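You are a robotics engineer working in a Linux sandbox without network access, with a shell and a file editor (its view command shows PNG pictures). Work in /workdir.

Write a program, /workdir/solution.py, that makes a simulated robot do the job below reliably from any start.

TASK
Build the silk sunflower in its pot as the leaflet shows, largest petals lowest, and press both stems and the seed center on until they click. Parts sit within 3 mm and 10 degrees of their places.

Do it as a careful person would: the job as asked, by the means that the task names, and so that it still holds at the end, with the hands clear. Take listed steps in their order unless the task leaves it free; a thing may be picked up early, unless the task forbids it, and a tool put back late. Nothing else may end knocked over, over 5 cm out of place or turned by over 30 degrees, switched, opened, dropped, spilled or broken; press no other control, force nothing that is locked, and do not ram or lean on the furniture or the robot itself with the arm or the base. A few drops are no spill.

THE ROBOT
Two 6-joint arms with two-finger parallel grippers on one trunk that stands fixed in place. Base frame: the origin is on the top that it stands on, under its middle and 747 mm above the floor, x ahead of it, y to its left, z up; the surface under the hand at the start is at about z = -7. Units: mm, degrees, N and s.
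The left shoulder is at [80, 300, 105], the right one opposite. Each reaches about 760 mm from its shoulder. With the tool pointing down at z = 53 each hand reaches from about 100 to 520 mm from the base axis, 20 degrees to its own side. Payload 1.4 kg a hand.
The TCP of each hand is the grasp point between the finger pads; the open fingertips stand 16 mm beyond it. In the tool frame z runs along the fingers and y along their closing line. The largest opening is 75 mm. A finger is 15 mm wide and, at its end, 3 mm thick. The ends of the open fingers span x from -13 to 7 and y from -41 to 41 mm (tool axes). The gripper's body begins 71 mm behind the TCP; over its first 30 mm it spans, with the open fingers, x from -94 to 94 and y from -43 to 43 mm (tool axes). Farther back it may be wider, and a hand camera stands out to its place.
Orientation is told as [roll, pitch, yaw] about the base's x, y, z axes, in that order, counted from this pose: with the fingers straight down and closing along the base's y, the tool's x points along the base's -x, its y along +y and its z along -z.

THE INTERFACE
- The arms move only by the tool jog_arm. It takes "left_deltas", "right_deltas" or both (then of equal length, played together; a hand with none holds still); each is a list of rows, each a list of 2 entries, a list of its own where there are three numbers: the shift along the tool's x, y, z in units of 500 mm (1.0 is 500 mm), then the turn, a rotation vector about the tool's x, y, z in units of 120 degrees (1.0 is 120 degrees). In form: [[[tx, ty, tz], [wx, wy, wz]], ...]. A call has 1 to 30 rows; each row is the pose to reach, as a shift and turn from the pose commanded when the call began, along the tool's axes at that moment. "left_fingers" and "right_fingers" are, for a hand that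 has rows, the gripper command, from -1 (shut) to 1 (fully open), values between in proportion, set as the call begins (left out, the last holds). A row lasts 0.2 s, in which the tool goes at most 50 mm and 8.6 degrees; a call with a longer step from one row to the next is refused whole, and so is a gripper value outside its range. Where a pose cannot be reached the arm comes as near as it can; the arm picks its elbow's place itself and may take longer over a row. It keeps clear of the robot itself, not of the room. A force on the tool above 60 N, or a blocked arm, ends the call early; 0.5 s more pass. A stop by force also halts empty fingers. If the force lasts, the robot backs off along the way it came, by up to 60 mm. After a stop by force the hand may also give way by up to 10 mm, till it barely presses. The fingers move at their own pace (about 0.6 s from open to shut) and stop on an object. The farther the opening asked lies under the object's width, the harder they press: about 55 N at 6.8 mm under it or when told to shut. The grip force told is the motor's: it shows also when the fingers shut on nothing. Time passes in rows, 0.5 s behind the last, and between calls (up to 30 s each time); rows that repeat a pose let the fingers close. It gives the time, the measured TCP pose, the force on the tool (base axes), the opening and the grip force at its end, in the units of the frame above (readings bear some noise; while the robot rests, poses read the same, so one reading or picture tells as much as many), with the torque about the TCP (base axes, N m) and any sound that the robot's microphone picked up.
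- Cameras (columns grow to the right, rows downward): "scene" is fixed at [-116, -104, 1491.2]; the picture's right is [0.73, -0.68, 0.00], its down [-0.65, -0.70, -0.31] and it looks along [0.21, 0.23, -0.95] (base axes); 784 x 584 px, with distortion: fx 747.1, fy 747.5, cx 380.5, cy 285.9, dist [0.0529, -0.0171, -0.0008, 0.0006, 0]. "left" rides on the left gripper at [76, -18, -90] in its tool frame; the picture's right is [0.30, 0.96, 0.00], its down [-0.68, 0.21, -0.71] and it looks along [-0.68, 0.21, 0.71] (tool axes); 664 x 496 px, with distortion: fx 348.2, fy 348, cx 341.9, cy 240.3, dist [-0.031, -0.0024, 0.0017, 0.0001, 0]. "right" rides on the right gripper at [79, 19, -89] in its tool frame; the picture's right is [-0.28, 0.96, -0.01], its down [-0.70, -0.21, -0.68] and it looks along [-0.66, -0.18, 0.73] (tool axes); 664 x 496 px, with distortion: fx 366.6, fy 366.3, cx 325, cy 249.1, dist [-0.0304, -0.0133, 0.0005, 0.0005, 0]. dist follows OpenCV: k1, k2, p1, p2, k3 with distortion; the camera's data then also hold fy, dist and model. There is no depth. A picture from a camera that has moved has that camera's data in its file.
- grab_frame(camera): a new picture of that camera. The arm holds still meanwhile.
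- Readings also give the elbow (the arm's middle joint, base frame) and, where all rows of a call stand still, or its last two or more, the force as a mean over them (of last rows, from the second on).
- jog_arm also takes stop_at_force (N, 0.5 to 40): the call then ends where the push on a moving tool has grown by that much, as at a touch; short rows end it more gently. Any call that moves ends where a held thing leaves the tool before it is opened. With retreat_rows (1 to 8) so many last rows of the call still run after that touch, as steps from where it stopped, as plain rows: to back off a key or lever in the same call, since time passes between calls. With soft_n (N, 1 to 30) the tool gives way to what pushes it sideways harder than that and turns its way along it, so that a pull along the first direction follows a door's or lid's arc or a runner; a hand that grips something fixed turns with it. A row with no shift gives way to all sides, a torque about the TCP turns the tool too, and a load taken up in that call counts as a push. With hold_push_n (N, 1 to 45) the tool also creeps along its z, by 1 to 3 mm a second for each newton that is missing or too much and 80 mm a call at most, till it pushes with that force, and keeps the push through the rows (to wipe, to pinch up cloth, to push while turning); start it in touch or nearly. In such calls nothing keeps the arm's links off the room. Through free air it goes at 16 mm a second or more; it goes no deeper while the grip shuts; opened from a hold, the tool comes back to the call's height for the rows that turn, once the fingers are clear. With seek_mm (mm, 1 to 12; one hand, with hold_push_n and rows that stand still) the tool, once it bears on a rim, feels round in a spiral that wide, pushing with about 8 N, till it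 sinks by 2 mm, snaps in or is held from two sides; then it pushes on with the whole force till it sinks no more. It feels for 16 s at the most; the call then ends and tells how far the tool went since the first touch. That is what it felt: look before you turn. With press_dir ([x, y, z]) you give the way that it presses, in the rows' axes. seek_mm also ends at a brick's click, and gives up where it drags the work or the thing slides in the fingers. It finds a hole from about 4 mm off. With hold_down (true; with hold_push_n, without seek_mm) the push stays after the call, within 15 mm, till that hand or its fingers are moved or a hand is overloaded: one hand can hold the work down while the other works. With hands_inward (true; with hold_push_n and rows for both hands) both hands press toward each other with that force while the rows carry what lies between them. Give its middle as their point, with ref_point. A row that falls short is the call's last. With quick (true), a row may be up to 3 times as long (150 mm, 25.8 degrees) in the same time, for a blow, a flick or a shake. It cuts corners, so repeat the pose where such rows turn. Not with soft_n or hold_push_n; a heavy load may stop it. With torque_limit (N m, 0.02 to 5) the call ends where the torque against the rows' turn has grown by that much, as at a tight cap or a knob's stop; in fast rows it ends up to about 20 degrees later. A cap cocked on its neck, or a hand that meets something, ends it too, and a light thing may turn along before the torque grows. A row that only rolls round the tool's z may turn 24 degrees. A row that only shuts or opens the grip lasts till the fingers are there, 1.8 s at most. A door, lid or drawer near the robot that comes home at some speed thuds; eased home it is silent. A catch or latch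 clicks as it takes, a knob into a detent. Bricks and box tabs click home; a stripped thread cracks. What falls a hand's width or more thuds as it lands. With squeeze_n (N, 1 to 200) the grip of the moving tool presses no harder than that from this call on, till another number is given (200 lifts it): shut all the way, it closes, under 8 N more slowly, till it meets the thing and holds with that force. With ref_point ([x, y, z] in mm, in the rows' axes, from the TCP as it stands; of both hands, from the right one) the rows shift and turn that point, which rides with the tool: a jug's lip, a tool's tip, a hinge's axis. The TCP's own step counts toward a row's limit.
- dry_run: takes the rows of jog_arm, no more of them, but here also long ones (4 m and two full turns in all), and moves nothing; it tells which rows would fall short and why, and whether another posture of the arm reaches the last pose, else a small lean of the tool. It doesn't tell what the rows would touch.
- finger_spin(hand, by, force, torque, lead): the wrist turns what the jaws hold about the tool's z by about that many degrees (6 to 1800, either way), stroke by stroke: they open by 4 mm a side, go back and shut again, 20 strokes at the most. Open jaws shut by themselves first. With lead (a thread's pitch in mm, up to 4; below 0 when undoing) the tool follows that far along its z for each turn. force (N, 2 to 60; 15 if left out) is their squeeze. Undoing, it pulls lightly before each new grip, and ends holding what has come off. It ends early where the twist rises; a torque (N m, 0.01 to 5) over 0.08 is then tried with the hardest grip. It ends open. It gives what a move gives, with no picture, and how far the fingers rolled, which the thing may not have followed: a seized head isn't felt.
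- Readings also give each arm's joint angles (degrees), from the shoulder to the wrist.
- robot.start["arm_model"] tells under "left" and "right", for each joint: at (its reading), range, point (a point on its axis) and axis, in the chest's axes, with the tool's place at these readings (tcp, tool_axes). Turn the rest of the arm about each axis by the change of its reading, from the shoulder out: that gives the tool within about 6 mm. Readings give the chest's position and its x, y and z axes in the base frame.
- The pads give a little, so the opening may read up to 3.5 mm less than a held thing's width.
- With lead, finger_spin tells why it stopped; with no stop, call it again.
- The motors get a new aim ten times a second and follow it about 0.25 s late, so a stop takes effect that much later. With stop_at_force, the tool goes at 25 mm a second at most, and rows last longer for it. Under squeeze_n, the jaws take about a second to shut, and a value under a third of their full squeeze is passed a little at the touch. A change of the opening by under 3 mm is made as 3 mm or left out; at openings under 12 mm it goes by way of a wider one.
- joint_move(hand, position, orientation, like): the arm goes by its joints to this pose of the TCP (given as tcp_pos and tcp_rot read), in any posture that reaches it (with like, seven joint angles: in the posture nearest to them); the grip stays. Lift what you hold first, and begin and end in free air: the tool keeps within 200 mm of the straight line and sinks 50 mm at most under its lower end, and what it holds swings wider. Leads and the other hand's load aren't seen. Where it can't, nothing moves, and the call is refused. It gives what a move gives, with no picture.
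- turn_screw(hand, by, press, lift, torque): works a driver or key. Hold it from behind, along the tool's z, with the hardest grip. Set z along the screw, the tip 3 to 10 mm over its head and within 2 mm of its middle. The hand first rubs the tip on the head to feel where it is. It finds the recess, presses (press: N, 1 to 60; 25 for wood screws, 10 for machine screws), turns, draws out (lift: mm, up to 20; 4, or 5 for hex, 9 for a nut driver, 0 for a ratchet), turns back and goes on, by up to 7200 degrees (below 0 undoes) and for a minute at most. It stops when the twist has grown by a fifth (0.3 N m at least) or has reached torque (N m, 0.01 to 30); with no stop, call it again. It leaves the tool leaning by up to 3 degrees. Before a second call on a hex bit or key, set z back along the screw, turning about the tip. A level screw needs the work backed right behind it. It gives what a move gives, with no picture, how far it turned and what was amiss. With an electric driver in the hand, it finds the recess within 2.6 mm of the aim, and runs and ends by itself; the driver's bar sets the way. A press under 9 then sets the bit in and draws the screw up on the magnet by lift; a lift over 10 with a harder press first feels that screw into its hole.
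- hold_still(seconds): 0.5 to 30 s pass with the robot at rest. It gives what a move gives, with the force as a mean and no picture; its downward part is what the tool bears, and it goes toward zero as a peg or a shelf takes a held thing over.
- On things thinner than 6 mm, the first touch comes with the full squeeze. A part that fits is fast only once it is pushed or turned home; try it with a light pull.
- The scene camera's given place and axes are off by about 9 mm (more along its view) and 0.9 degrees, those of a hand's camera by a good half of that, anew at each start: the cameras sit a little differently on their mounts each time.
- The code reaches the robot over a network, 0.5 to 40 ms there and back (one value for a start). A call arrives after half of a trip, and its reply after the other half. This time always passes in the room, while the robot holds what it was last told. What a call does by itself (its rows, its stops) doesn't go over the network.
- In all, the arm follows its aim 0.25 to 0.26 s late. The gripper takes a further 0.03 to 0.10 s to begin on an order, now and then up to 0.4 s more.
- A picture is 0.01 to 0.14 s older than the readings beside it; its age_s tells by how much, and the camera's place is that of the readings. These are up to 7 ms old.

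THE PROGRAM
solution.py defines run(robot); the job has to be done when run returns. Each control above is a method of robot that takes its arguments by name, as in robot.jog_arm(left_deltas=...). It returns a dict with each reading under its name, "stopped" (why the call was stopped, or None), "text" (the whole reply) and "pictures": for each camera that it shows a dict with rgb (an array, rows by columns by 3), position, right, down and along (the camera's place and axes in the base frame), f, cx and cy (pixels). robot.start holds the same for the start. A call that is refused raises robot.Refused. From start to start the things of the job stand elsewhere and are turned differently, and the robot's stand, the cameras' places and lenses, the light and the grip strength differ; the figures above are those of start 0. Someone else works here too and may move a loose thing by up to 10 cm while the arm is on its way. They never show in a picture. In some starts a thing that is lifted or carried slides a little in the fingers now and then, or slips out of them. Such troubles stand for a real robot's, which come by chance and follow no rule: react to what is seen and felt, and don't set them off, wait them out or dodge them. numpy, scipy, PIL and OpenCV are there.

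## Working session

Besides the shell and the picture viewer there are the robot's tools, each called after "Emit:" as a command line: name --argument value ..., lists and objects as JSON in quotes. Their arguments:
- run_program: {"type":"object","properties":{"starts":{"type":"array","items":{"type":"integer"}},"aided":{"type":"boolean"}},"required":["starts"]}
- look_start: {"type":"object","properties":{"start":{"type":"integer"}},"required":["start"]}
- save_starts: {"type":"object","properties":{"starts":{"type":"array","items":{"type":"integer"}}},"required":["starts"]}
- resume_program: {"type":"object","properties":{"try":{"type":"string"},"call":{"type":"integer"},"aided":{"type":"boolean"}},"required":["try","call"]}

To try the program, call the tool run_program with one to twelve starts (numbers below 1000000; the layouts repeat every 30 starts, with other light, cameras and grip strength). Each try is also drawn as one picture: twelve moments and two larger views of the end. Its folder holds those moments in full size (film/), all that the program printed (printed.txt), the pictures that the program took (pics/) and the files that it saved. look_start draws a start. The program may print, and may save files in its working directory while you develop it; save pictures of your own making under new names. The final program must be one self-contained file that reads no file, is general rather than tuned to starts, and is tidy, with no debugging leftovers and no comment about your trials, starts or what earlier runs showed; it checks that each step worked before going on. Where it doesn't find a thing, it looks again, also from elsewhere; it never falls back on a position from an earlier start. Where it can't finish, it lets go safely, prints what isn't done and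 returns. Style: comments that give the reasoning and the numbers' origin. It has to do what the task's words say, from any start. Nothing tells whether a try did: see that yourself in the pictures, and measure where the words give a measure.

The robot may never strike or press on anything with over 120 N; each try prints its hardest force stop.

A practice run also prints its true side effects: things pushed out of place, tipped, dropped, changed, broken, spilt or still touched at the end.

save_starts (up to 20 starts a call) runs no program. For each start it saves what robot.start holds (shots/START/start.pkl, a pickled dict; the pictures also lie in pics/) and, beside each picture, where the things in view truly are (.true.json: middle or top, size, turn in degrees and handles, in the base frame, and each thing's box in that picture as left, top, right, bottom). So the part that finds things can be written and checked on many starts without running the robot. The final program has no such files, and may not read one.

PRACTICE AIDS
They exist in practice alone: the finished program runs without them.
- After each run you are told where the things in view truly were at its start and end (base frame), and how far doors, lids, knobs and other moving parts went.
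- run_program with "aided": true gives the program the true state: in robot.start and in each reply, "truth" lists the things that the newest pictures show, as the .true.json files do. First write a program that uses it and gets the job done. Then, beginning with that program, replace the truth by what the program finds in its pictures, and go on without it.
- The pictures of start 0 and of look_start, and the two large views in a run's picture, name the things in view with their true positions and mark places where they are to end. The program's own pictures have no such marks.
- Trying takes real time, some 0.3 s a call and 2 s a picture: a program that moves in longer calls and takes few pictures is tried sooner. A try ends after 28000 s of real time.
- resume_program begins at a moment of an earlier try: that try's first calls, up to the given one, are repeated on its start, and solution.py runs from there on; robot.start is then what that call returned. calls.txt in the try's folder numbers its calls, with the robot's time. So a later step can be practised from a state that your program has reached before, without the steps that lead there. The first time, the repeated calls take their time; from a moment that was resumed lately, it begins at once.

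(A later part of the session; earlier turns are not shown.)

```bash
cd /workdir && cat dev/src/50_view.py dev/src/64_parts.py dev/src/66_spot.py dev/src/70_rig.py
```

```text
# ---------------------------------------------------------------------------------------------
# Pictures
# ---------------------------------------------------------------------------------------------
# A whole finger and its carriage as faces n . (x, y from the pad, z) <= d, to tell what they hide.
FINGER_FACES = [np.array([[0, -1, 0, 0], [0, 0, 1, 15], [1, 0, 0.06, 6.8], [-0.8, 0, 0.6, 14], [0, 0.95, 0.3, 7.2]]),
                np.array([[0, 0, 1, -62], [1, 0, 0, 15], [-1, 0, 0, 100]], float)]


def behind_fingers(eye, points, opening, margin=1.2):
    """Whether the fingers cut the lines from the eye to the points (all in the tool frame)."""
    hidden = np.zeros(points.shape[:-1], bool)
    for sign in (1, -1):
        for faces in FINGER_FACES:
            normals = faces[:, :3] * [1, sign, 1]
            closing = (points - eye) @ normals.T + 1e-9
            share = (faces[:, 3] + margin + faces[:, 1] * opening / 2 - normals @ eye) / closing
            enter, leave = np.where(closing < 0, share, 0).max(-1), np.where(closing > 0, share, 1).min(-1)
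            hidden |= np.maximum(enter, 0) < np.minimum(leave, 1)
    return hidden


def camera_axes(picture):
    u, _, v = np.linalg.svd(np.array([picture["right"], picture["down"], picture["along"]], float).T)
    return u @ v


class View:
    """A picture with its lens and its camera's place; for a hand camera, the calibrated place."""

    def __init__(self, picture, arm=None):
        self.rgb = np.ascontiguousarray(picture["rgb"][..., :3], np.uint8)
        self.smooth = cv2.GaussianBlur(self.rgb.astype(np.float32), (0, 0), 0.6)
        self.focal = np.array([picture["f"], picture.get("fy", picture["f"])], float)
        self.centre = np.array([picture["cx"], picture["cy"]], float)
        self.dist = np.array(picture.get("dist", np.zeros(5)), float)
        self.place, self.axes = np.array(picture["position"], float), camera_axes(picture)
        self.arm = arm
        if arm is not None:
            R = self.axes @ arm.told_mount[1].T
            self.reading = inverse(arm.side, self.place - R @ arm.told_mount[0], R)
            self.play, self.width = arm.play.copy(), arm.width
            self.relocate()

    def relocate(self):
        arm = self.arm
        self.tool = p, R = arm.pose_at(arm.true_joints(self.reading, self.play))
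        self.place, self.axes = p + R @ arm.mount[0], R @ arm.mount[1]

    def bend(self, xy):
        k1, k2, p1, p2, k3 = self.dist
        x, y = xy[..., 0], xy[..., 1]
        r2 = np.minimum(x * x + y * y, 2.5)  # the polynomial folds back far outside the picture
        k = 1 + r2 * (k1 + r2 * (k2 + r2 * k3))
        return np.stack([x * k + 2 * p1 * x * y + p2 * (r2 + 2 * x * x),
                         y * k + 2 * p2 * x * y + p1 * (r2 + 2 * y * y)], -1)

    def pixels(self, points):
        c = (points - self.place) @ self.axes
        return self.bend(c[..., :2] / np.maximum(c[..., 2:], 1e-3 * norm(c)[..., None])) * self.focal + self.centre

    def flat(self, pixels):
        """Where a pinhole camera with unit focal length would show these pixels."""
        seen = (np.asarray(pixels, float) - self.centre) / self.focal
        xy = seen
        for _ in range(6):
            xy = xy + seen - self.bend(xy)
        return xy

    def rays(self, pixels):
        xy = self.flat(pixels)
        return unit(np.concatenate([xy, np.ones_like(xy[..., :1])], -1) @ self.axes.T)

    def on_level(self, pixels, z):
        rays = self.rays(pixels)
        return self.place + rays * ((z - self.place[2]) / np.minimum(rays[..., 2:], -1e-3))

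    def inside(self, pixels, border=2):
        high = np.array(self.rgb.shape[1::-1]) - 1 - border
        return np.all((pixels >= border) & (pixels <= high), -1)

    def shows(self, points):
        """Whether points lie in the picture and are not hidden by this hand's fingers."""
        shown = self.inside(self.pixels(points), 5)
        if self.arm is not None:
            p, R = self.tool
            shown &= ~behind_fingers(self.arm.mount[0], (points - p) @ R, self.width)
        return shown

    def zoom(self, point):
        """Pixels per mm at a point."""
        return self.focal[0] / max((point - self.place) @ self.axes[:, 2], 1.0)




# ---------------------------------------------------------------------------------------------
# The parts. Sizes were measured in close pictures and hold for a pot 100 mm wide; the whole kit
# is scaled by one factor, which is measured on the pot. A part's frame has its origin in the
# middle of its top (of the collar or hub, where it has one).
# ---------------------------------------------------------------------------------------------
class Kind:
    def __init__(self, name, model, tall, length, body, width=0.0, depth=0.0, grips=None, marks=None,
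                 hanging=None, lifted_model=None):
        self.name, self.model = name, model
        self.lifted_model = lifted_model or model  # what can be relied on in the fingers or on the flower
        self.tall = tall  # its top over the table, as it waits
        self.length = length  # from its top to its bottom, along its axis
        self.body = np.array(body, float)  # upright cylinders round it: x, y, radius, low, high
        self.hanging = np.array(hanging or body, float)  # the same once it is lifted: petals droop
        self.width, self.depth = width, depth  # where it is gripped: diameter, and fingertips below its top
        self.grips = grips  # how far (degrees) the closing line may be turned from its y; None if it is round
        self.marks = marks  # points on it and beside it that tell which way it faces
        self.reach = (norm(self.body[:, :2]) + self.body[:, 2]).max()


def marks_along(points, aside):
    """Points on a part (weight 1) and beside it (weight -1), for both its mirror halves."""
    on = np.array(points, float)
    return np.vstack([np.c_[on, np.ones(len(on))], np.c_[on + aside, -np.ones(len(on))]])


ROUND, NEAR_SIDE, FAR_SIDE = (0, 180), (0, 65), (110, 180)
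HUB_BODY = [0, 0, 12, -10, 0]


def sleeve(radius, bore, length, tint, sunk=0.0):
    """A collar or a hub; `sunk` is how far the mouth of its bore lies under its outer rim."""
    return Round([(radius, 0), (radius, -length)], tint,
                 [(bore, -sunk, dark, ROUND), (radius, 0, None, NEAR_SIDE)], spacing=0.7)


def petal_ring(size, tall, radius, *hanging):
    return Kind(size + " petal ring", sleeve(11.4, 4.1, 9.8, None, 0.2), tall, 10.0,
                [HUB_BODY, [0, 0, radius, -tall, -4]], 22.8, 7.0, hanging=[HUB_BODY, *hanging],
                lifted_model=sleeve(11.5, 4.1, 9.8, None, 0.6).above(-5))


POT = Kind("pot", Round([(50, 0), (50, -12)], None, [(46, 0, green, NEAR_SIDE), (45.7, -3, green, FAR_SIDE),
                                                     (10.1, -0.2, pure_green, ROUND)], -6, 2.0),
           66.7, 66.7, [[0, 0, 50, -66.7, 0]])
# The stems are gripped just over their shoulders, so that they cannot slide up under the press.
LOWER = Kind("lower stem", Round([(2.5, 0), (3.8, -2), (3.8, -13.6), (5.65, -15.6), (5.65, -61), (8.5, -61),
                                  (8.5, -67), (4.7, -67), (4.7, -93), (3.2, -95.3)], green),
             101.0, 95.3, [[0, 0, 8.5, -95.3, 0]], 11.3, 58.0)
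# With both leaves on, only its tip shows, green on green; the collar under it tells where that is.
TIP_AND_COLLAR = Round([*LOWER.model.profile[:3], (3.8, -15.6), (11.2, -15.6), (11.2, -30)], green,
                       [(6.05, -15.6, dark, NEAR_SIDE), (11.2, -15.6, None, NEAR_SIDE)], -24)
UPPER = Kind("upper stem", Round([(2.5, 0), (3.7, -2), (3.7, -54), (7.6, -54), (7.6, -90)], green),
             95.7, 90.0, [[0, 0, 7.6, -90, 0]], 7.4, 51.0)
# The bow's x runs along the loop that is on the right when its tails point at the viewer. It is
# gripped between the loops and well above the tails, in whose fork a fingertip would catch.
BOW_COLLAR = sleeve(11.2, 6.05, 14.95, red)
BOW = Kind("bow", BOW_COLLAR, 15.0, 15.0, [[0, -6, 45, -15, 0]], 22.4, 5.0, 20.0,
           np.vstack([marks_along([[s * (3 + 19 * u), -11 - 30 * u, -10 - 4.5 * u] for u in np.linspace(0.3, 0.9, 7)]
                                  + [[s * x, 0, -8] for x in (15, 18, 42)], [side * 7, side * s * 6, 0])
                      for s in (1, -1) for side in (1, -1)]), lifted_model=BOW_COLLAR.above(-7))
LEAF = Kind("leaf", sleeve(11.2, 6.05, 14.95, green), 15.0, 15.0,
            [[0, 0, 12, -15, 0], [48, 0, 28, -15, 0], [75, 0, 17, -15, -4]],
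            22.4, 11.0, 40.0,
            np.vstack([marks_along([[x, s * (y - 3), z] for x, y, z in ((35, 23, -5), (40, 25.5, -5), (46, 26.5, -5.5),
                                                                       (53, 25, -6.5), (60, 22, -7.5), (68, 17.5, -9),
                                                                       (75, 13, -11), (83, 7, -13))], [0, s * 6, 0])
                       for s in (1, -1)]))
CALYX = Kind("calyx", sleeve(11.4, 4.1, 9.8, None).above(-5), 9.8, 10.0, [HUB_BODY, [0, 0, 43, -10, -4]], 22.8, 6.0,
             hanging=[HUB_BODY, [0, 0, 43, -18, -4]])
LARGE = petal_ring("large", 12.6, 74, [0, 0, 40, -22, -4], [0, 0, 68, -50, -20])
MIDDLE = petal_ring("middle", 13.1, 63, [0, 0, 38, -22, -4], [0, 0, 58, -44, -16])
SMALL = petal_ring("small", 11.7, 50, [0, 0, 49, -26, -4])
SEED = Kind("seed center", Round([(15.3, 0), (21.2, -2), (24.4, -6.5), (24.7, -19.9)], dark, spacing=1.5),
            20.0, 20.0, [[0, 0, 25, -20, 0]], 49.4, 15.0)
BLOCK = Kind("stem block", None, 34.0, 34.0, [[0, 0, 66, -34, 0]])
BLOCK_HALF, STEM_HOLES = np.array([62.0, 28.5, 17.0]), np.array([[33.4, 0, 0], [-33.4, 0, 0]])
STEMS, RINGS = (LOWER, UPPER), (LARGE, MIDDLE, SMALL)
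# The leaflet's steps. Its pictures show the lower leaf 10 degrees from the bow's right loop and
# the upper leaf over the left loop.
ORDER = [POT, LOWER, BOW, LEAF, LEAF, UPPER, CALYX, LARGE, MIDDLE, SMALL, SEED]
LEAF_TURNS = (10.0, 180.0)


class Thing:
    """A part and where it is, in the base frame or in a tool frame."""

    def __init__(self, kind, p, R, scale, lifted=False):
        self.kind, self.p, self.R, self.scale = kind, p, R, scale
        self.body, self.model = (kind.hanging, kind.lifted_model) if lifted else (kind.body, kind.model)
        self.shown = kind.tall - 35.0 if kind in STEMS else kind.length + 1  # how much of it is in sight
        self.lean = 1.5 if kind in STEMS + RINGS else 0.4  # how far off upright it may stand, degrees
        self.guide = None  # a coarse model by which it is found, if its own is easily mistaken
        self.views = []  # the pictures in which it was measured, until it is touched
        self.doubt = 0.0  # how far from here it has to be looked for, if it fell or was not seen, mm

    def moved(self, p, R):
        """The thing as it is carried, seen from a frame in which its present frame has the pose p, R."""
        return Thing(self.kind, p + R @ self.p, R @ self.R, self.scale, lifted=True)

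    @property
    def facing(self):
        return bearing_of(self.R[:, 0])

    @property
    def middle(self):
        """The middle of its outline, on the base frame's floor."""
        return at_height(self.p + self.R[:, :2] @ self.kind.body[:, :2].mean(0), 0.0)

    def on_axis(self, below):
        return self.p - below * self.scale * self.R[:, 2]

    def solids(self):
        if self.kind is BLOCK:
            return [Box(self.on_axis(BLOCK_HALF[2]), self.R, BLOCK_HALF * self.scale + [3, 3, 0])]
        return [Post(self.p + self.R @ [x, y, 0], radius + self.doubt, self.p[2] + low, self.p[2] + high)
                for x, y, radius, low, high in self.body * self.scale]

    def balls(self):
        balls = []
        for x, y, radius, low, high in self.body * self.scale:
            size = min(radius, 9.0)
            for z in np.linspace(low + size, high - size, int((high - low) / 12)) if high - low > 24 else [(low + high) / 2]:
                for out in np.arange(radius - size, -0.1, -2 * size):
                    balls += [[*(np.array([x, y, z]) + out * level(a)), size]
                              for a in np.linspace(0, 360, int(3 * out / size) + 1, endpoint=False)]
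        balls = np.array(balls)
        return np.c_[self.p + balls[:, :3] @ self.R.T, balls[:, 3]]




# ---------------------------------------------------------------------------------------------
# Spotting: a picture is laid flat on the table, and each part's outline is tried on its colour.
# ---------------------------------------------------------------------------------------------
CELL, FINE = 10.0, 2.5  # mm; what is hidden is worked out on the coarse map, shapes on the fine one
MAP = np.stack(np.meshgrid(np.arange(-150, 801, CELL), np.arange(-1000, 1001, CELL), [0.0], indexing="ij"), -1)[:, :, 0]


def disc(radius, x=0.0):
    return x, 0, x, 0, radius


# For each colour: hue and saturation (with the table as grey), the heights between which it is
# seen, the overlap that a true match has, and the outlines of the things of that colour as
# strokes: from x, y to x, y, and half the width.
COLOURS = [((56, 88), (0.28, 0.85), (63.5,), 0.89, {POT: (disc(45.5),)}),
           ((12, 46), (0.22, 0.72), (3.0, 32.0), 0.72, {BLOCK: tuple((-48, y, 48, y, 14.5) for y in (-14, 0, 14))}),
           ((2, 46), (0.3, 0.85), (2.0, 14.0), 0.92, {SEED: (disc(24.5),)}),
           ((28, 58), (0.72, 1.0), (4.0,), 0.94, {LARGE: (disc(67),), MIDDLE: (disc(56.5),), SMALL: (disc(45.5),)}),
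           ((-28, 11), (0.36, 1.0), (7.0,), 0.62,
            {BOW: (disc(14), (-36, 0, 36, 0, 11), (0, 0, 20, -34, 6), (0, 0, -20, -34, 6))}),
           ((88, 155), (0.26, 1.0), (7.0,), 0.82,
            {CALYX: (disc(38),), LEAF: (disc(13), (0, 0, 85, 0, 6), disc(26, 47), disc(19, 62), disc(12, 74))})]
LOOK_ALIKE = {kind: set(kinds) for kinds in [STEMS] + [colour[-1] for colour in COLOURS] for kind in kinds}


def grey_of(views):
    """The colour that a camera gives the grey table: the brighter half of what lies between the arms."""
    cells = MAP[25:55:2, 70:131:2].reshape(-1, 3)
    colours = np.vstack([colours_at(view, view.pixels(cells))[view.shows(cells)] for view in views])
    return np.median(colours[colours.min(1) >= np.median(colours.min(1))], 0)


def has_colour(colours, grey, kind):
    """Whether a picture's colours are those of a kind of part."""
    (first, last), (pale, full) = next(colour[:2] for colour in COLOURS if kind in colour[-1])
    hue, saturation, _ = cv2.split(cv2.cvtColor(colours / np.float32(grey), cv2.COLOR_RGB2HSV))
    return ((hue - first) % 360 < last - first) & (saturation > pale) & (saturation <= full)


def in_sight(eye, points, solids):
    """Whether no solid stands between the eye and points on the table; flat things do not count."""
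    sight = (eye - points)[..., None, :]
    passing = points[..., None, :] + np.minimum(np.arange(0.0, 480, 16), norm(sight))[..., None] * unit(sight)
    return np.all((distance_to(solids, passing) > 7) | (passing[..., 2] < points[..., None, 2] + 26), -1)


def finer(coarse):
    return cv2.resize(coarse.astype(np.float32), None, fx=CELL / FINE, fy=CELL / FINE)


def colour_map(view, mask, heights, solids):
    """Fine maps of where the colour is, and of where it could have been seen."""
    on, seen = 1.0, 1.0
    for z in heights:
        points = MAP + z * UP
        pixels, shown = view.pixels(points), view.shows(points) & (unit(view.place - points)[..., 2] > 0.2)
        coloured = cv2.remap(mask, finer(pixels), None, cv2.INTER_LINEAR) > 0.5
        near = shown & ndimage.maximum_filter(coloured[2::4, 2::4], 13)
        for cells in np.array_split(np.argwhere(near), near.sum() // 1000 + 1):
            shown[tuple(cells.T)] = in_sight(view.place, points[tuple(cells.T)], solids)
        on, seen = on * coloured, seen * (finer(shown) > 0.99)
    # Closing fills the gaps between the sepals, in the bow's loops and behind the stems.
    on = cv2.morphologyEx(np.float32(on * seen), cv2.MORPH_CLOSE, cv2.getStructuringElement(cv2.MORPH_ELLIPSE, (5, 5)))
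    return np.float32(on * seen), np.float32(seen)


@lru_cache(maxsize=1000)
def stencils(strokes, facing, scale):
    """An outline's inside and a band round it, on the fine map, with the origin in the middle."""
    strokes = np.array(strokes, float) * scale
    steps = np.arange(-44, 45) * FINE
    points = np.stack(np.meshgrid(steps, steps, indexing="ij"), -1) @ turn([0, 0, facing])[:2, :2]
    start, run = strokes[:, :2], strokes[:, 2:4] - strokes[:, :2]
    off = points[:, :, None] - start
    along = np.clip((off * run).sum(-1) / ((run ** 2).sum(1) + 1e-9), 0, 1)
    out = (norm(off - along[..., None] * run) - strokes[:, 4]).min(-1)
    return np.float32(out <= 0), np.float32((out > 0) & (out < 14))


def matches(on, seen, strokes, scale):
    """The best places of one outline on a piece of the map: cell, facing, overlap, share in sight."""
    facings = np.arange(0.0, 360, 6) if len(strokes) > 1 else np.zeros(1)
    overlaps, wholes = [], []
    for facing in facings:
        inside, band = stencils(strokes, facing, scale)
        hit, spill, shown, around = (cv2.filter2D(a, -1, b, borderType=cv2.BORDER_CONSTANT)
                                     for a in (on, seen) for b in (inside, band))
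        overlaps.append(hit / (0.3 * inside.sum() + 0.7 * shown + spill))
        wholes.append((shown + around) / (inside.sum() + band.sum()))
    overlap, turned = np.max(overlaps, 0), np.argmax(overlaps, 0)
    return [(np.array([i, j]), facings[turned[i, j]], overlap[i, j], wholes[turned[i, j]][i, j])
            for i, j in np.argwhere((overlap > 0.35) & (overlap == ndimage.maximum_filter(overlap, 15)))]


class Sighting:
    """A thing in one picture: its overlap against a true match's, and the share of it in sight."""

    def __init__(self, thing, score, whole):
        self.thing, self.score, self.whole = thing, score, whole


def spot(view, grey, table, scale, solids):
    """What a picture seems to show, the best match first."""
    found = []
    for _, _, heights, usual, outlines in COLOURS:
        mask = np.float32(has_colour(view.smooth, grey, next(iter(outlines))))
        on, seen = colour_map(view, mask, table + scale * np.array(heights), solids)
        for patch in ndimage.find_objects(ndimage.label(cv2.blur(on, (15, 15)) > 0.25)[0]):
            window = tuple(slice(max(s.start - 24, 0), s.stop + 24) for s in patch)
            for kind, strokes in outlines.items():
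                for cell, facing, overlap, whole in matches(on[window], seen[window], strokes, scale):
                    place = MAP[0, 0, :2] + FINE * (cell + [s.start for s in window] + 0.5) - CELL / 2
                    thing = Thing(kind, at_height(place, table + scale * kind.tall), turn([0, 0, facing]), scale)
                    found.append(Sighting(thing, overlap / usual, whole))
    kept = []  # outlines compete for a place
    for match in sorted(found, key=lambda match: -match.score):
        if match.score > 0.6 and all(norm(match.thing.middle - other.thing.middle) > 55 for other in kept):
            kept.append(match)
    return kept


class Rig:
    """Both arms and what is known of the table."""

    def __init__(self, robot):
        self.robot, self.rng = robot, np.random.default_rng(0)
        self.table, self.scale, self.sized = -7.0, 1.0, False  # until the pot is measured
        self.headroom = 0.0  # how high over the table the arms stay while things on it are unknown
        self.wall = 0.0  # how far to the left the room is known to be free
        self.fixed = {}  # solids to keep clear of, by name
        self.loose = []  # the things that wait on the table
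        self.flower = []  # the pot and the parts on it, from the bottom up
        self.hints = []  # things that were glimpsed, to be looked at better when they are needed
        self.missed = []  # things that a close look did not show where they had been sighted
        self.places = [foot_of(side) for side in SIDES.values()]  # points known to be on the table
        self.grey = {}  # the table's colour by arm; None stands for the scene camera
        self.unchecked = []  # the part that has yet to be inspected: as it should sit, and as it was left
        self.fallen = set()  # kinds of parts that have slipped out of the fingers
        self.jams = self.corrections = 0  # of the present part
        self.faults = []  # what could not be set right
        self.facing, self.planned = 0.0, False  # the bearing of the bow's right loop, and whether it is chosen
        self.clicks = 0  # heard since the present part came over its peg
        self.working = None
        self.arms = [Arm(self, name) for name in SIDES]

    def listen(self, reply):
        heard = reply["text"].partition("heard:")[2]
        self.clicks += "snap" in heard or "click" in heard
        return reply

    def note(self, reply):
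        for arm in self.arms:
            arm.note(reply)
        return self.listen(reply)

    def picture(self, camera):
        return self.listen(self.robot.grab_frame(camera=camera))["pictures"][camera]

    def other(self, arm):
        return self.arms[1 - self.arms.index(arm)]

    def retire(self, arm):
        if norm((arm.q - arm.rest) * JOINT_STRIDE) > 50:
            self.working = arm
            arm.travel(arm.rest, margin=35)

    def use(self, arm):
        """One arm works at a time; the other one rests."""
        self.retire(self.other(arm))
        self.working = arm
        return arm

    def widen(self, wall):
        self.wall = max(self.wall, wall)
        for arm in self.arms:
            arm.choose_rest()

    def solids(self, arm=None, without=()):
        """What stands in an arm's way, or will once it is that arm's turn."""
        solids = STAND + list(self.fixed.values())
        if arm is not None:
            other = self.other(arm)
            middles, radii = other.balls(other.q if arm is self.working else other.rest)
            solids = solids + [Balls(middles, radii + 25 + arm.shyness)]
        things = self.loose + self.flower + self.unchecked
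        return solids + [solid for thing in things if thing not in without for solid in thing.solids()]

    def bounds(self, handled=()):
        """The table and the wall. A part that is handled tells best how low the table lies under it."""
        table = min([self.table + self.headroom] + [thing.p[2] - thing.kind.tall * thing.scale for thing in handled])
        return [Plane(UP, table), Plane([0, -1, 0], -self.wall)]

    def waiting(self, kind):
        return [thing for thing in self.loose if thing.kind is kind]
```

```bash
cd /workdir && cat dev/src/72_look.py dev/src/74_survey.py
```

```text
# ---------------------------------------------------------------------------------------------
# Close looks
# ---------------------------------------------------------------------------------------------
# A part in plain sight shows over 80 % of its edges, one on the flower over 50, a wrong place about 25.
GOOD_SHARE, FAIR_SHARE, POOR_SHARE = 0.6, 0.48, 0.28


class Missing(Trouble):
    """A thing is not where it was thought to be."""

    def __init__(self, thing):
        super().__init__("the %s is not where it was" % thing.kind.name)
        self.thing = thing


def in_frame(arm, local, margin):
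    """Whether the hand's camera shows points of the tool frame, `margin` mm clear of the fingers."""
    eye, axes = arm.mount
    seen = (local - eye) @ axes
    shown = np.all(np.abs(seen[..., :2]) < [0.82, 0.61] * seen[..., 2:], -1)
    shown[shown] = ~behind_fingers(eye, local[shown], FULL_OPENING if arm.held is None else arm.width, margin)
    return shown


def view_posture(arm, middle, size, distance, elevation, before=(), without=(), also=None):
    """A posture whose camera has a free sight of a point, from another side than the views `before`.

    `size` is how far the sight has to be free to its sides and up and down; `also` are points
    that had better be in the picture too.
    """
    rng, count, (eye, axes) = arm.rig.rng, 4000, arm.mount
    load, solids = arm.load(), arm.rig.solids(arm, without)
    for stretch in (1.2, 1.2, 1.6, 2.0, 2.0, 2.5):
        yaws = arm.heading(middle) + rng.uniform(-110, 110, count)
        R = tool_axes(yaws, rng.uniform(-15, 55, count))
        flat = rng.uniform([-0.8, -0.6], [0.8, 0.4], (count, 2))
        away = distance * rng.uniform(0.9, 1.0 + rng.uniform(0, stretch, count))
        p = middle - (R @ (eye + away[:, None] * unit(np.c_[flat, np.ones(count)]) @ axes.T)[..., None])[..., 0]
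        q, room = arm.solve(p, R)
        places = p + R @ eye
        across = unit(np.cross(middle - places, UP))
        keys = middle + np.stack([a * size[0] * across + b * size[1] * UP
                                  for b in (0, 1, -1) for a in (0, 1, -1)], 1)
        local = (keys - p[:, None]) @ R
        slope = np.degrees(np.arcsin(unit(places - middle)[:, 2]))
        score = (-3 * away / distance - np.abs(slope - elevation) / 15 - norm(flat) + 4 * steady(arm.side, q)
                 - np.abs(yaws - arm.heading(middle)) / 90 - norm((q - arm.q) * JOINT_STRIDE) / 500)
        if also is not None:
            score += 3 * in_frame(arm, (also - p[:, None]) @ R, 3.0).mean(1)
        if before:
            apart = np.array([norm(unit(places - middle) - unit(view.place - middle)) for view in before]).min(0)
            score += 6 * np.minimum(apart, 0.8)
        best = np.flatnonzero((room > 4) & (slope > 3) & in_frame(arm, local, 3.0).all(1))
        best = best[np.argsort(-score[best])]
        for first in range(0, len(best), 40):
            chunk = best[first:first + 40]
            free = arm.gaps(q[chunk], arm.hand(FULL_OPENING if arm.held is None else 0.0)) > 16
            rays = unit(local[chunk] - eye)
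            past = norm(np.cross(rays[:, :, None], load[:, :3] - eye)) - load[:, 3]
            free &= np.all((past > 0) | (rays @ (load[:, :3] - eye).T < 0), (1, 2))
            shares = np.linspace(0.05, 0.95, 19)[:, None, None]
            sight = keys[chunk][:, None, :3] * (1 - shares) + places[chunk][:, None, None] * shares
            free &= distance_to(solids, sight).min((1, 2)) > 0
            if free.any():
                return q[chunk[free.argmax()]]
    raise Cramped("no place to look from")


def look_at(arm, *where, **more):
    arm.travel(view_posture(arm, *where, **more), FULL_OPENING if arm.held is None else None)
    return arm.look()


def fit_thing(thing, views, search, sizing=False):
    spread = [max(search / 3, 5.0)] * 2 + [12.0 if thing.kind in RINGS or thing.doubt else 5.0]
    spread += [thing.lean, thing.lean, 0, 0.02 * sizing]
    model, p, upright = thing.model.above(-thing.shown), thing.p, turn([0, 0, thing.facing])
    if thing.guide is not None:
        p, search = fit_model(thing.guide, views, p, upright, thing.scale, spread, search).p, 3.5
    tips = [thing.R] + [turn(18 * level(a)) @ upright for a in range(0, 360, 72)] if thing.lean > 3 else [upright]
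    scales = np.arange(0.93, 1.09, 0.015) if sizing else [thing.scale]
    return max((fit_model(model, views, p, R, scale, spread, search) for R in tips for scale in scales),
               key=lambda fit: sum(fit.shares))


def facing_in(thing, views, droop=0.0):
    """The turn about its axis (degrees) that best lays a leaf's or the bow's marks on its colour."""
    turns, marks = np.arange(-180.0, 180), thing.kind.marks
    axes = thing.R @ turn(np.multiply.outer(turns, UP)) @ turn([0, droop, 0])
    points = thing.p + thing.scale * marks[:, :3] @ axes.transpose(0, 2, 1)
    score = -0.02 * np.abs(turns)  # where little of it is in sight, it stays as it was thought to be
    for view in views:
        coloured = has_colour(colours_at(view, view.pixels(points)), view.arm.rig.grey[view.arm], thing.kind)
        score = score + ((coloured - 0.5) * view.shows(points) * marks[:, 3]).sum(1)
    return turns[np.argmax(ndimage.gaussian_filter1d(score, 2.5, mode="wrap"))]


def measure(arm, thing, count=2, sizing=False, earlier=()):
    """Look at a thing from `count` sides and put it where these and the `earlier` pictures show it.

    Pictures of the peg also take in the part that has just been put on it.
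    """
    kind, beside, on_table = thing.kind, arm.rig.unchecked, thing in arm.rig.loose
    half = min(thing.shown + 8 * bool(beside), 60.0) / 2 if kind is not POT else 4.0
    wide = max(45.0 if kind is POT else 26.0 if kind is SEED else 14.0, 0.7 * thing.doubt)
    distance = max(165.0 if kind is POT else 140.0, 2.4 * thing.doubt)
    elevation = 45.0 if kind not in STEMS else 38.0 if beside else 25.0
    marked, tried, good = (beside or [thing])[0], [], []
    while len(good) < count:
        marks = None if marked.kind.marks is None else marked.p + marked.kind.marks[::5, :3] @ marked.R.T
        tried.append(look_at(arm, thing.on_axis(half), (wide, half + 3), distance, elevation,
                             [*earlier, *tried], [thing, *beside], marks))
        fit = fit_thing(thing, [*earlier, *good, tried[-1]], 8.0 + thing.doubt / 4 if good else max(thing.doubt, 18.0), sizing)
        if fit.share > (GOOD_SHARE if on_table or thing.doubt else FAIR_SHARE) and (on_table or sizing or abs(fit.p[2] - thing.p[2]) < 9):
            good.append(tried[-1])
            for other in arm.rig.flower + beside if not on_table else []:  # the flower moves as one
                other.p = other.p + (fit.p - thing.p) * (other is not thing)
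            thing.p, thing.R, thing.scale = fit.p, fit.R, fit.scale
        elif len(tried) - len(good) == 3 or fit.share < POOR_SHARE and not good:
            raise Missing(thing)
    thing.views = [*earlier, *good]
    if thing.doubt:
        thing.doubt = 0.0
        measure(arm, thing)
    elif kind.marks is not None:
        thing.R = thing.R @ turn([0, 0, facing_in(thing, good)])


def find_flower(arm):
    """Someone may have moved the pot: look for its rim from farther off."""
    parts, views = arm.rig.flower + arm.rig.unchecked, []
    pot = parts[0]
    steps = np.arange(-105.0, 106, 35)
    places = [pot.p + [x, y, 0] for x in steps for y in steps if np.hypot(x, y) < pot.doubt + 15]
    for _ in range(3):
        views.append(look_at(arm, pot.p, (75.0, 7.0), 270.0, 40.0, views, parts))
        fit = max((fit_model(pot.model, views[-1:], place, pot.R, pot.scale, [10, 10, 1.0, 0, 0, 0, 0.02], 24.0)
                   for place in places), key=lambda fit: fit.hits)
        if fit.share > POOR_SHARE:
            shift = at_height(fit.p - pot.p, 0.0)
            for part in parts:
                part.p, part.doubt = part.p + shift, 0.0
            return
    raise Trouble("the pot is not to be seen")


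# ---------------------------------------------------------------------------------------------
# Looking the table over from above
# ---------------------------------------------------------------------------------------------
TALL_THINGS, FLAT_THINGS = 122.0, 25.0  # headroom while the pot or the stems are unknown, or only other parts


def high_postures(arm):
    """Many safe postures well over the table, with their tool poses."""
    rng, count = arm.rig.rng, 6000
    headings = rng.uniform(-105, 105, count)
    p = arm.foot + level(headings) * rng.uniform(130, 450, (count, 1)) + rng.uniform(150, 350, (count, 1)) * UP
    R = tool_axes(headings + rng.uniform(-100, 100, count), rng.uniform(-25, 50, count))
    R = R @ turn(rng.uniform([-20, 0, -30], [20, 0, 30], (count, 3)))
    q, room = arm.solve(p, R)
    good = np.flatnonzero((room > 6) & upright_enough(q) & steady(arm.side, q))
    good = good[np.concatenate([arm.gaps(q[chunk], arm.hand(FULL_OPENING)) > 38 for chunk in np.array_split(good, 10)])]
    if not len(good):
        raise Trouble("no room over the table for the %s arm" % arm.name)
    return q[good], p[good], R[good]


def varied_views(arm, middle, count):
    """Pictures that all look toward one place, with the joints as different as can be."""
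    q, p, R = high_postures(arm)
    toward = (unit(middle - p - R @ arm.mount[0]) * (R @ arm.mount[1][:, 2])).sum(1)
    q, chosen = q[np.argsort(-np.minimum(toward, np.cos(np.radians(33))), kind="stable")[:6 * count]], [0]
    while len(chosen) < count:
        chosen.append(norm(q[:, None] - q[chosen]).min(1).argmax())
    views = []
    while chosen:
        arm.travel(q[chosen.pop(norm((q[chosen] - arm.q) * JOINT_STRIDE).argmin())], FULL_OPENING, margin=35)
        views.append(arm.look())
    return views


def leaflet_box(specks, rng):
    """The leaflet's printed face holds most of the specks. Its bare rim is 25 mm wide, its prop 165 deep."""
    near = specks[np.all((specks > [280, -900, 25]) & (specks < [1000, 900, 330]), 1)]
    if len(near) < 60:
        raise Trouble("the leaflet was not seen")
    a, b, c = near[rng.integers(len(near), size=(3, 300))]
    normals = np.cross(b - a, c - a)
    on = np.abs(near @ normals.T - (a * normals).sum(1)) < 4 * norm(normals)
    face = near[on[:, on.sum(0).argmax()]]
    inward = np.linalg.svd(face - face.mean(0), full_matrices=False)[2][2]
    inward *= np.sign(inward[0])
    across = unit(np.cross(UP, inward))
    axes = np.stack([inward, across, np.cross(inward, across)], 1)
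    low, high = np.sort(face @ axes, 0)[[1, -2]] + [[0, -38, -150], [165, 38, 22]]
    return Box(axes @ (low + high) / 2, axes, (high - low) / 2)


def first_look(rig):
    """Calibrate the arms, find the leaflet and take hints from the scene camera.

    Nothing is known yet, so the table counts as full: things up to 115 mm high anywhere, the
    leaflet leaning back from about the hands' starting line, and the wall just beside the left
    arm's foot plate.
    """
    rig.headroom = TALL_THINGS
    scenes = [View(rig.robot.start["pictures"]["scene"])]
    rig.fixed = {"leaflet": Box([600, -145, 55], turn([0, 22, 0]), [185, 605, 165]),
                 "scene camera": Balls(scenes[0].place[None], np.array([90.0]))}
    middles, radii = rig.arms[0].balls(rig.arms[0].q)
    rig.widen(max(440.0, (middles[:, 1] + radii).max() + 10))
    for arm in rig.arms:
        p, _ = arm.pose
        arm.line(p - 60 * level(arm.heading(p)) + 50 * UP, tool_axes(arm.heading(p), 10))
        rig.retire(arm)
    views = []
    for count in (16, 10, 10):
        for arm in rig.arms:
            scenes.append(View(rig.picture("scene")))
            views += varied_views(rig.use(arm), np.array([570.0, -70, 120]), count)
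        try:
            rig.fixed["leaflet"] = leaflet_box(calibrate(rig.arms, views), rig.rng)
            break
        except Trouble as trouble:
            print("More pictures are needed:", trouble)
    else:
        raise Trouble("the arms could not be calibrated")
    scenes.append(View(rig.picture("scene")))
    rig.grey = {arm: grey_of([view for view in views + scenes if view.arm is arm]) for arm in (*rig.arms, None)}
    for scene in scenes:
        take_in(rig, scene, [])


def overview(rig, points, weights):
    """A picture from above of as many of the points as can be, and how well it shows each (0 to 1)."""
    choices = []
    for arm in rig.arms:
        q, p, R = (column[:700] for column in high_postures(arm))
        places = (p + R @ arm.mount[0])[:, None]
        # Near and steep is best.
        sight = (in_frame(arm, (points - p[:, None]) @ R, 6.0) * unit(places - points)[..., 2] ** 2
                 * np.minimum(380 / norm(places - points), 1))
        for k in np.argsort(-sight @ weights)[:max(1500 // len(points), 5)]:
            clear = sight[k] * in_sight(places[k], points, rig.solids(arm))
            choices.append((clear @ weights * (1.15 if arm is rig.working else 1), arm, q[k], clear))
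    _, arm, q, clear = max(choices, key=lambda choice: choice[0])
    rig.use(arm).travel(q, FULL_OPENING, margin=35)
    return arm.look(), clear


def lacking(rig, kinds):
    known = [thing.kind for thing in rig.loose + rig.flower]
    return {kind for kind in kinds if known.count(kind) < kinds.count(kind)}


def unsettled(thing):
    """A fallen part may lean on another; a ring that has hung stands up to 25 mm higher, on its petals."""
    thing.p, thing.doubt, thing.lean = thing.p + (12 if thing.kind in RINGS else 4) * UP, 30.0, 8.0
    return thing


def nearness(thing, others):
    """How far a thing lies from those of the others that it could be taken for; 130 mm stands for none."""
    return np.array([norm(thing.middle - other.middle) for other in others if other.kind in LOOK_ALIKE[thing.kind]] + [130.0])


def take_in(rig, view, kinds, need=0.0):
    """Note what a picture shows: sure things of the kinds that are asked for, and hints.

    The scene camera's place is off by centimetres, and seen aslant a part's height stretches its
    outline; so only a hand camera's steep view of a whole thing is sure, unless close looks there
    have come to nothing. As the `need` grows from 0 to 1, less will do.
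    """
    hints = []
    for match in spot(view, rig.grey[view.arm], rig.table, rig.scale, rig.solids(view.arm)):
        thing, kind = match.thing, match.thing.kind
        if view.arm is not None and match.score > 0.7 and kind not in (SEED, BLOCK):  # brown may be a shadow
            rig.widen(thing.p[1] + kind.reach + 30)  # the room goes on that far at least
        if nearness(thing, rig.loose).min() < 30:
            continue
        sure = (view.arm is not None and unit(view.place - thing.p)[2] > 0.66 - 0.15 * need
                and match.whole > 0.85 - 0.4 * need and np.sum(nearness(thing, rig.missed) < 110) < 2 + int(4 * need))
        fallen = lacking(rig, kinds) & rig.fallen & LOOK_ALIKE[kind]
        if kind in RINGS and fallen:  # it may stand on its drooped petals, which hides its size
            kind = fallen.pop()
            thing = Thing(kind, thing.p, thing.R, thing.scale)
        elif match.score < (0.78 if kind in fallen else 0.86) - 0.15 * need:
            sure = False
        if not sure or kind not in lacking(rig, kinds):
            hints.append(thing)
            continue
        (rig.flower if kind is POT else rig.loose).append(unsettled(thing) if kind in rig.fallen else thing)
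        if kind is BLOCK:
            rig.loose += [stem_in(thing, hole, LOWER) for hole in STEM_HOLES]  # until they are told apart
    rig.hints = hints + rig.hints


def search(rig, kinds):
    """Look until things of all these kinds are known: where there are hints, else all over the table."""
    around = np.array([radius * level(a) for radius in (25, 70, 115) for a in range(0, 360, 45)])
    cells = MAP[::7, ::7].reshape(-1, 3)
    cells = cells[np.min([norm(cells - arm.foot) for arm in rig.arms], 0) < 700]
    seen, tried = np.zeros(len(cells)), []
    for need in np.linspace(0, 1, 50):
        wanted = lacking(rig, kinds)
        if not wanted:
            return

        def news(hint):
            """Most for a hint apart from known things and in front of the robot; less after each look at it."""
            looks = sum(norm(hint.middle - place) < 40 for place in tried)
            return (nearness(hint, rig.loose).min() * 0.4 ** looks * bool(LOOK_ALIKE[hint.kind] & wanted)
                    - norm(hint.middle - [300, 0, 0]) / 100)

        if max(map(news, rig.hints), default=0) < 32:
            take_in(rig, View(rig.picture("scene")), kinds)
        hint = max(rig.hints, key=news, default=None)
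        if hint is not None and news(hint) >= 32:
            tried.append(hint.middle)
            view, _ = overview(rig, at_height(hint.middle, hint.p[2]) + around, np.repeat([3.0, 3.0, 1.0], 8))
        else:
            view, clear = overview(rig, cells, np.exp(-4 * seen))
            seen += clear
            tried = tried[1:]  # in time, each hint gets another look
        take_in(rig, view, kinds, need)
    raise Lost("not found: " + ", ".join(kind.name for kind in lacking(rig, kinds)))


def stem_in(block, hole, kind):
    return Thing(kind, block.p + block.scale * (block.R @ hole + (kind.tall - BLOCK.tall) * UP), np.eye(3), block.scale)


def nearest_arm(rig, thing):
    """The arm that has a thing nearest to the middle of its reach."""
    return rig.use(min(rig.arms, key=lambda arm: abs(norm(thing.middle - arm.foot) - 330)))


def tell_stems(rig, block):
    """See which of the stems that still wait stands in which hole."""
    arm, guessed = nearest_arm(rig, block), [thing for thing in rig.loose if thing.kind in STEMS]
    kinds = [kind for kind in ORDER[len(rig.flower):] if kind in STEMS]
    ways = [[stem_in(block, hole, kind) for hole, kind in zip(holes, kinds)] for holes in (STEM_HOLES, STEM_HOLES[::-1])]
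    views, scores = [], np.zeros(2)
    while len(views) < 2 or np.ptp(scores) < 0.3:
        if len(views) == 4:
            raise Missing(block)
        views.append(look_at(arm, block.p + 32 * UP, (42.0, 34.0), 190.0, 30.0, views, guessed))
        scores += [np.mean([fit_thing(stem, views[-1:], 10.0).share for stem in way]) for way in ways]
    rig.loose = [thing for thing in rig.loose if thing not in guessed] + ways[scores.argmax()]


def take_stock(rig):
    """Find whatever is still needed and not known. The tall things come first, for the arms' sake."""
    if not rig.sized:
        search(rig, [POT, BLOCK])
        rig.headroom, pot = FLAT_THINGS, rig.flower[0]
        measure(nearest_arm(rig, pot), pot, 3, sizing=True)
        rig.scale, rig.table, rig.sized = pot.scale, pot.p[2] - POT.tall * pot.scale, True
        for thing in rig.loose:
            thing.scale, thing.p[2] = rig.scale, rig.table + thing.kind.tall * rig.scale
    search(rig, [kind for kind in ORDER if kind not in STEMS] + [BLOCK] * (UPPER in ORDER[len(rig.flower):]))
    rig.headroom, rig.hints = 0.0, []
    if len(rig.waiting(LOWER)) == 2:
        tell_stems(rig, rig.waiting(BLOCK)[0])
    rig.places += [thing.middle for thing in rig.loose + rig.flower[:1]]
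```

```bash
cd /workdir && cat dev/src/80_pick.py
```

```text
# ---------------------------------------------------------------------------------------------
# Gripping. The closing line is always level. The arm reaches high or far only with its fingers
# leaning forward, and a part keeps that lean from the table to the flower.
# ---------------------------------------------------------------------------------------------
LEANS, BEARINGS = np.r_[-24.0, -12.0, 0:51:5], np.arange(0.0, 360, 10)
TIP_HALF, TIP_LENGTH = 5.9, 15.5  # the corners of a fingertip, from the TCP
SPARE_OPENING = 16.0
HARD_PRESS, MOST_PRESS = 46.0, 53.0  # N; push fits take up to 38 and friction some more; the robot stops at 60


def grip_pose(thing, yaw, lean):
    """The tool pose that has the thing's axis on the pads, a little ahead of their lowest corner."""
    tipped = swing(UP, thing.R[:, 2])
    R = tipped @ tool_axes(yaw, lean)
    lean = np.asarray(lean)[..., None]
    way = np.where(lean < 0, -1, 1)
    corner = thing.on_axis(thing.kind.depth) - level(yaw) @ tipped.T * (way * TIP_HALF - lean / 12)
    return corner - way * TIP_HALF * R[..., 0] - TIP_LENGTH * R[..., 2], R


def strongest_press(arm, q, spot, hand):
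    """The push (N) up to which the robot lets the motors aim where they have to."""
    pushes = np.linspace(19, HARD_PRESS, 10)
    allowed = [(joint_room(arm.reading_for(aim)) > 0) & (clearance(arm, aim, hand) > SAFE_GAP)
               & ~counts_as_blocked(arm.side, q, aim)
               for aim in (q + push_offsets(arm.side, q, spot, push) for push in pushes)]
    return np.r_[15, pushes][np.cumprod(allowed, 0).sum(0)]


def ease(arm, thing, rise, without, pressing=False):
    """For each lean and bearing, how well the arm holds the thing there and up to `rise` higher.

    From 0 to 8, by the room left to the joint stops and to things around; below 0 it cannot.
    """
    leans, yaws = (a.ravel() for a in np.meshgrid(LEANS, BEARINGS + thing.facing, indexing="ij"))
    p, R = grip_pose(thing, yaws, leans)
    q, room = zip(*(arm.solve(p + z * UP, R) for z in (0, rise / 2, rise)))
    score = np.minimum(np.min(room, 0) - 2.5, 8.0)
    hand = hand_balls(thing.kind.width + SPARE_OPENING, arm.told_mount[0])
    for postures in q:
        open_ = np.flatnonzero(score > 0)
        if len(open_):
            score[open_] = np.minimum(score[open_], (arm.gaps(postures[open_], hand, without) - SAFE_GAP) * 2)
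    # Upright fingers straight ahead of a well bent arm are steadiest and best calibrated.
    score *= np.clip((q[0][:, 2] - 25) / 35, 0.2, 1)
    score *= 1 - 0.3 * np.abs(wrap(yaws - arm.heading(thing.p))) / 180 - 0.3 * np.abs(leans - 15) / 35
    open_ = np.flatnonzero(score > 0)
    if pressing and len(open_):
        spot = ((thing.p - p)[:, None] @ R)[open_, 0]
        score[open_] *= (strongest_press(arm, q[0][open_], spot, hand) / HARD_PRESS) ** 5
    return score.reshape(len(LEANS), len(BEARINGS))


def lift_for(kind):
    """How far the hand comes and goes straight: past a stem's tip, or till the petals hang free."""
    return max(35.0, kind.depth + 14, 0 if kind in STEMS else 4 - kind.hanging[:, 3].min())


def table_ease(arm, thing, gone=()):
    return ease(arm, thing, lift_for(thing.kind), [thing, *gone])


class Grip:
    """The best way for an arm to take a thing, given its ease here and where the thing is to go."""

    def __init__(self, arm, thing, here, there):
        self.arm, self.thing = arm, thing
        if thing.kind.grips is None:
            both = np.minimum(here, there.max(1, keepdims=True))
        else:
            off = np.abs(wrap(2 * BEARINGS)) / 2 / thing.kind.grips
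            both = np.where(off <= 1, np.minimum(here, there) * (1 - 0.4 * off ** 2), -1.0)
        row, column = np.unravel_index((both + 0.01 * here * (both > 0)).argmax(), both.shape)
        self.score, self.lean, self.yaw = both[row, column], LEANS[row], BEARINGS[column] + thing.facing


def best(grips):
    return max(grips, key=lambda grip: grip.score)


def confirm(arm, thing):
    """A last look: someone may have moved the thing while the hand was on its way."""
    fit = fit_model(thing.model.above(-thing.shown), [arm.look()], thing.p, thing.R, thing.scale,
                    [0.8, 0.8, 0.3, 0.2, 0.2, 0, 0], 3.5)
    if fit.share < 0.42 or norm(fit.p - thing.p) > (4.5 if fit.share > 0.8 else 3.0):
        raise Missing(thing)
    thing.p = fit.p


def holds(arm, thing):
    """Whether the opening fits the thing; the pads give by up to 3.5 mm."""
    return -4.5 < arm.width - thing.kind.width * thing.scale < 2.5


def take(grip, rise):
    """Come straight down from `rise` above a thing and shut the fingers on it."""
    arm, thing, kind = grip.arm, grip.thing, grip.thing.kind
    opening = kind.width * thing.scale + SPARE_OPENING
    p, R = grip_pose(thing, grip.yaw, grip.lean)
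    spot = R.T @ (thing.p - p)
    arm.approach(p + rise * UP, R, opening + SPARE_OPENING)
    if thing in arm.rig.loose:
        confirm(arm, thing)
    arm.line(p + 14 * UP, R, opening=opening)
    arm.centre(spot, thing.p + 12 * UP, 0.8)
    if not arm.creep(spot, thing.p, 3.0) and arm.point(spot)[2] > thing.p[2] + 2.5:
        raise Missing(thing)
    arm.fingers(0.0, 200.0 if kind in (*STEMS, SEED) else 30.0)
    if not holds(arm, thing):
        arm.fingers(opening)
        raise Missing(thing)
    p, R = arm.pose
    arm.held = held = thing.moved(-R.T @ p, R.T)
    held.p[1] -= held.on_axis(kind.depth)[1]  # the pads have centred it


def pick(grip):
    arm, thing, kind = grip.arm, grip.thing, grip.thing.kind
    take(grip, lift_for(kind))
    arm.rig.loose.remove(thing)
    arm.source, arm.tries = thing, 0
    if kind in STEMS:  # out of its 29 mm hole, without dragging the block
        arm.creep(arm.held.on_axis(kind.length), thing.on_axis(kind.length) + 32 * thing.R[:, 2], 4.0, 0.5)
    arm.withdraw()
    check_hold(arm)


def check_hold(arm):
    """See how the part sits in the fingers; True if it has turned there.

    One picture cannot tell a shift along its line of sight, so that is left as it was.
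    """
    held, view = arm.held, arm.look()
    p, R = view.tool
    part = held.moved(p, R)
    pivot = part.on_axis(part.kind.depth - 3)
    ray = unit(pivot - view.place)
    side = unit(np.cross(ray, part.R[:, 2]))

    def fit_from(tip, turning, search):
        tipped = turn(tip * R[:, 1])
        return fit_model(part.model, [view], pivot + tipped @ (part.p - pivot), tipped @ part.R, part.scale,
                         [0.2, 3.0, 3.0, turning, turning, 0, 0.01], search, 0.0,
                         (pivot, np.stack([ray, side, np.cross(side, ray)], 1)))

    firm, free = fit_from(0, 0.4, 4.0), fit_from(0, 5.0, 4.0)
    if free.share < 0.7:
        free = max([free] + [fit_from(tip, 5.0, 12.0) for tip in (0, 8, -8, 18, -18)], key=lambda fit: fit.hits * fit.share)
    # Good fits of a part that sits still scatter by up to 3 degrees, poor ones by more.
    plain = free.share > 0.75 and angle_between(free.R[:, 2], part.R[:, 2]) > 3.5
    turned = free.hits > firm.hits * (1.0 if plain else 1.3)
    fit = free if turned else firm
    if not holds(arm, held) or fit.share < 0.4:
        raise Missing(held)
    if turned or norm(fit.p - part.p) > 2.5:
        print("The %s has slid in the fingers." % held.kind.name)
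    held.p, held.R = R.T @ (fit.p - p), R.T @ fit.R
    return turned


def placing_pose(arm, target, easy):
    """The tool pose that has the held part upright at the target, from the table of ease there."""
    held = arm.held
    lean = np.degrees(np.arctan2(-held.R[0, 2], -held.R[2, 2]))
    yaw = target.facing - bearing_of(tool_axes(0.0, lean) @ held.R[:, 0])
    if held.kind.grips is None:
        yaw = target.facing + BEARINGS[easy[np.abs(LEANS - lean).argmin()].argmax()]
    R = tool_axes(yaw, lean)
    R = swing(R @ held.R[:, 2], UP) @ R
    return target.p - R @ held.p, R


def let_go(arm):
    """Open the fingers and draw the hand straight up; gives the part as it was left."""
    arm.relax()
    thing = arm.held.moved(*arm.pose)
    arm.fingers(thing.kind.width * thing.scale + SPARE_OPENING)
    arm.held = None
    arm.withdraw()
    return thing


def put_down(arm, place):
    """Lower the held part until the table bears it; a ring may stay standing on its drooped petals."""
    kind = place.kind
    p, R = placing_pose(arm, place, table_ease(arm, place))
    arm.approach(p + lift_for(kind) * UP, R)
    end, goal = arm.held.on_axis(kind.length), place.on_axis(kind.length)
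    if kind in STEMS:
        goal = at_height(enter(arm, place.on_axis(kind.tall - BLOCK.tall), ASIDES), goal[2])
    arm.creep(end, goal - 0.5 * UP, 4.0)
    arm.rig.loose.append(unsettled(place) if kind in RINGS else place)
    let_go(arm)


def free_places(rig, thing, count):
    """Places for a part with room round them, among points that are known to be on the table."""
    solids, places = rig.solids(without=[thing]), []
    for _ in range(1500):
        point = rig.rng.dirichlet(np.ones(3)) @ rig.rng.choice(rig.places, 3)
        place = Thing(thing.kind, at_height(point, rig.table + thing.kind.tall * rig.scale),
                      turn([0, 0, rig.rng.uniform(0, 360)]), rig.scale)
        if (norm(point - rig.flower[0].middle) > 160 and len(places) < count
                and all(distance_to(solids, at_height(post.place, post.low + 5)) > post.radius + 16 for post in place.solids())):
            places.append(place)
    return places


def set_aside(rig, thing, onward):
    """Move a part to a place from which an arm can take it on; `onward` is each arm's ease at its goal."""
    here, choices = {arm: table_ease(arm, thing) for arm in rig.arms}, []
    for place in free_places(rig, thing, 40):
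        there = {arm: table_ease(arm, place, [thing]) for arm in rig.arms}
        first = best(Grip(arm, thing, here[arm], there[arm]) for arm in rig.arms)
        second = best(Grip(arm, place, there[arm], onward[arm]) for arm in rig.arms)
        if min(first.score, second.score) > 0:
            choices.append((first.score * second.score, first.arm, place))
    if not choices:
        raise Cramped("no way to take the %s" % thing.kind.name)
    _, arm, place = max(choices, key=lambda choice: choice[0])
    print("Setting the %s down elsewhere, for a better grip." % thing.kind.name)
    fetch(rig.use(arm), thing, table_ease(arm, place, [thing]))
    put_down(arm, place)


def fetch(arm, thing, there):
    measure(arm, thing)
    grip = Grip(arm, thing, table_ease(arm, thing), there)
    if grip.score <= 0:
        raise Cramped("the %s arm has no grip on the %s" % (arm.name, thing.kind.name))
    note(thing.kind.name, arm.name, "score %.1f lean %d yaw %.0f" % (grip.score, grip.lean, grip.yaw))
    pick(grip)
```

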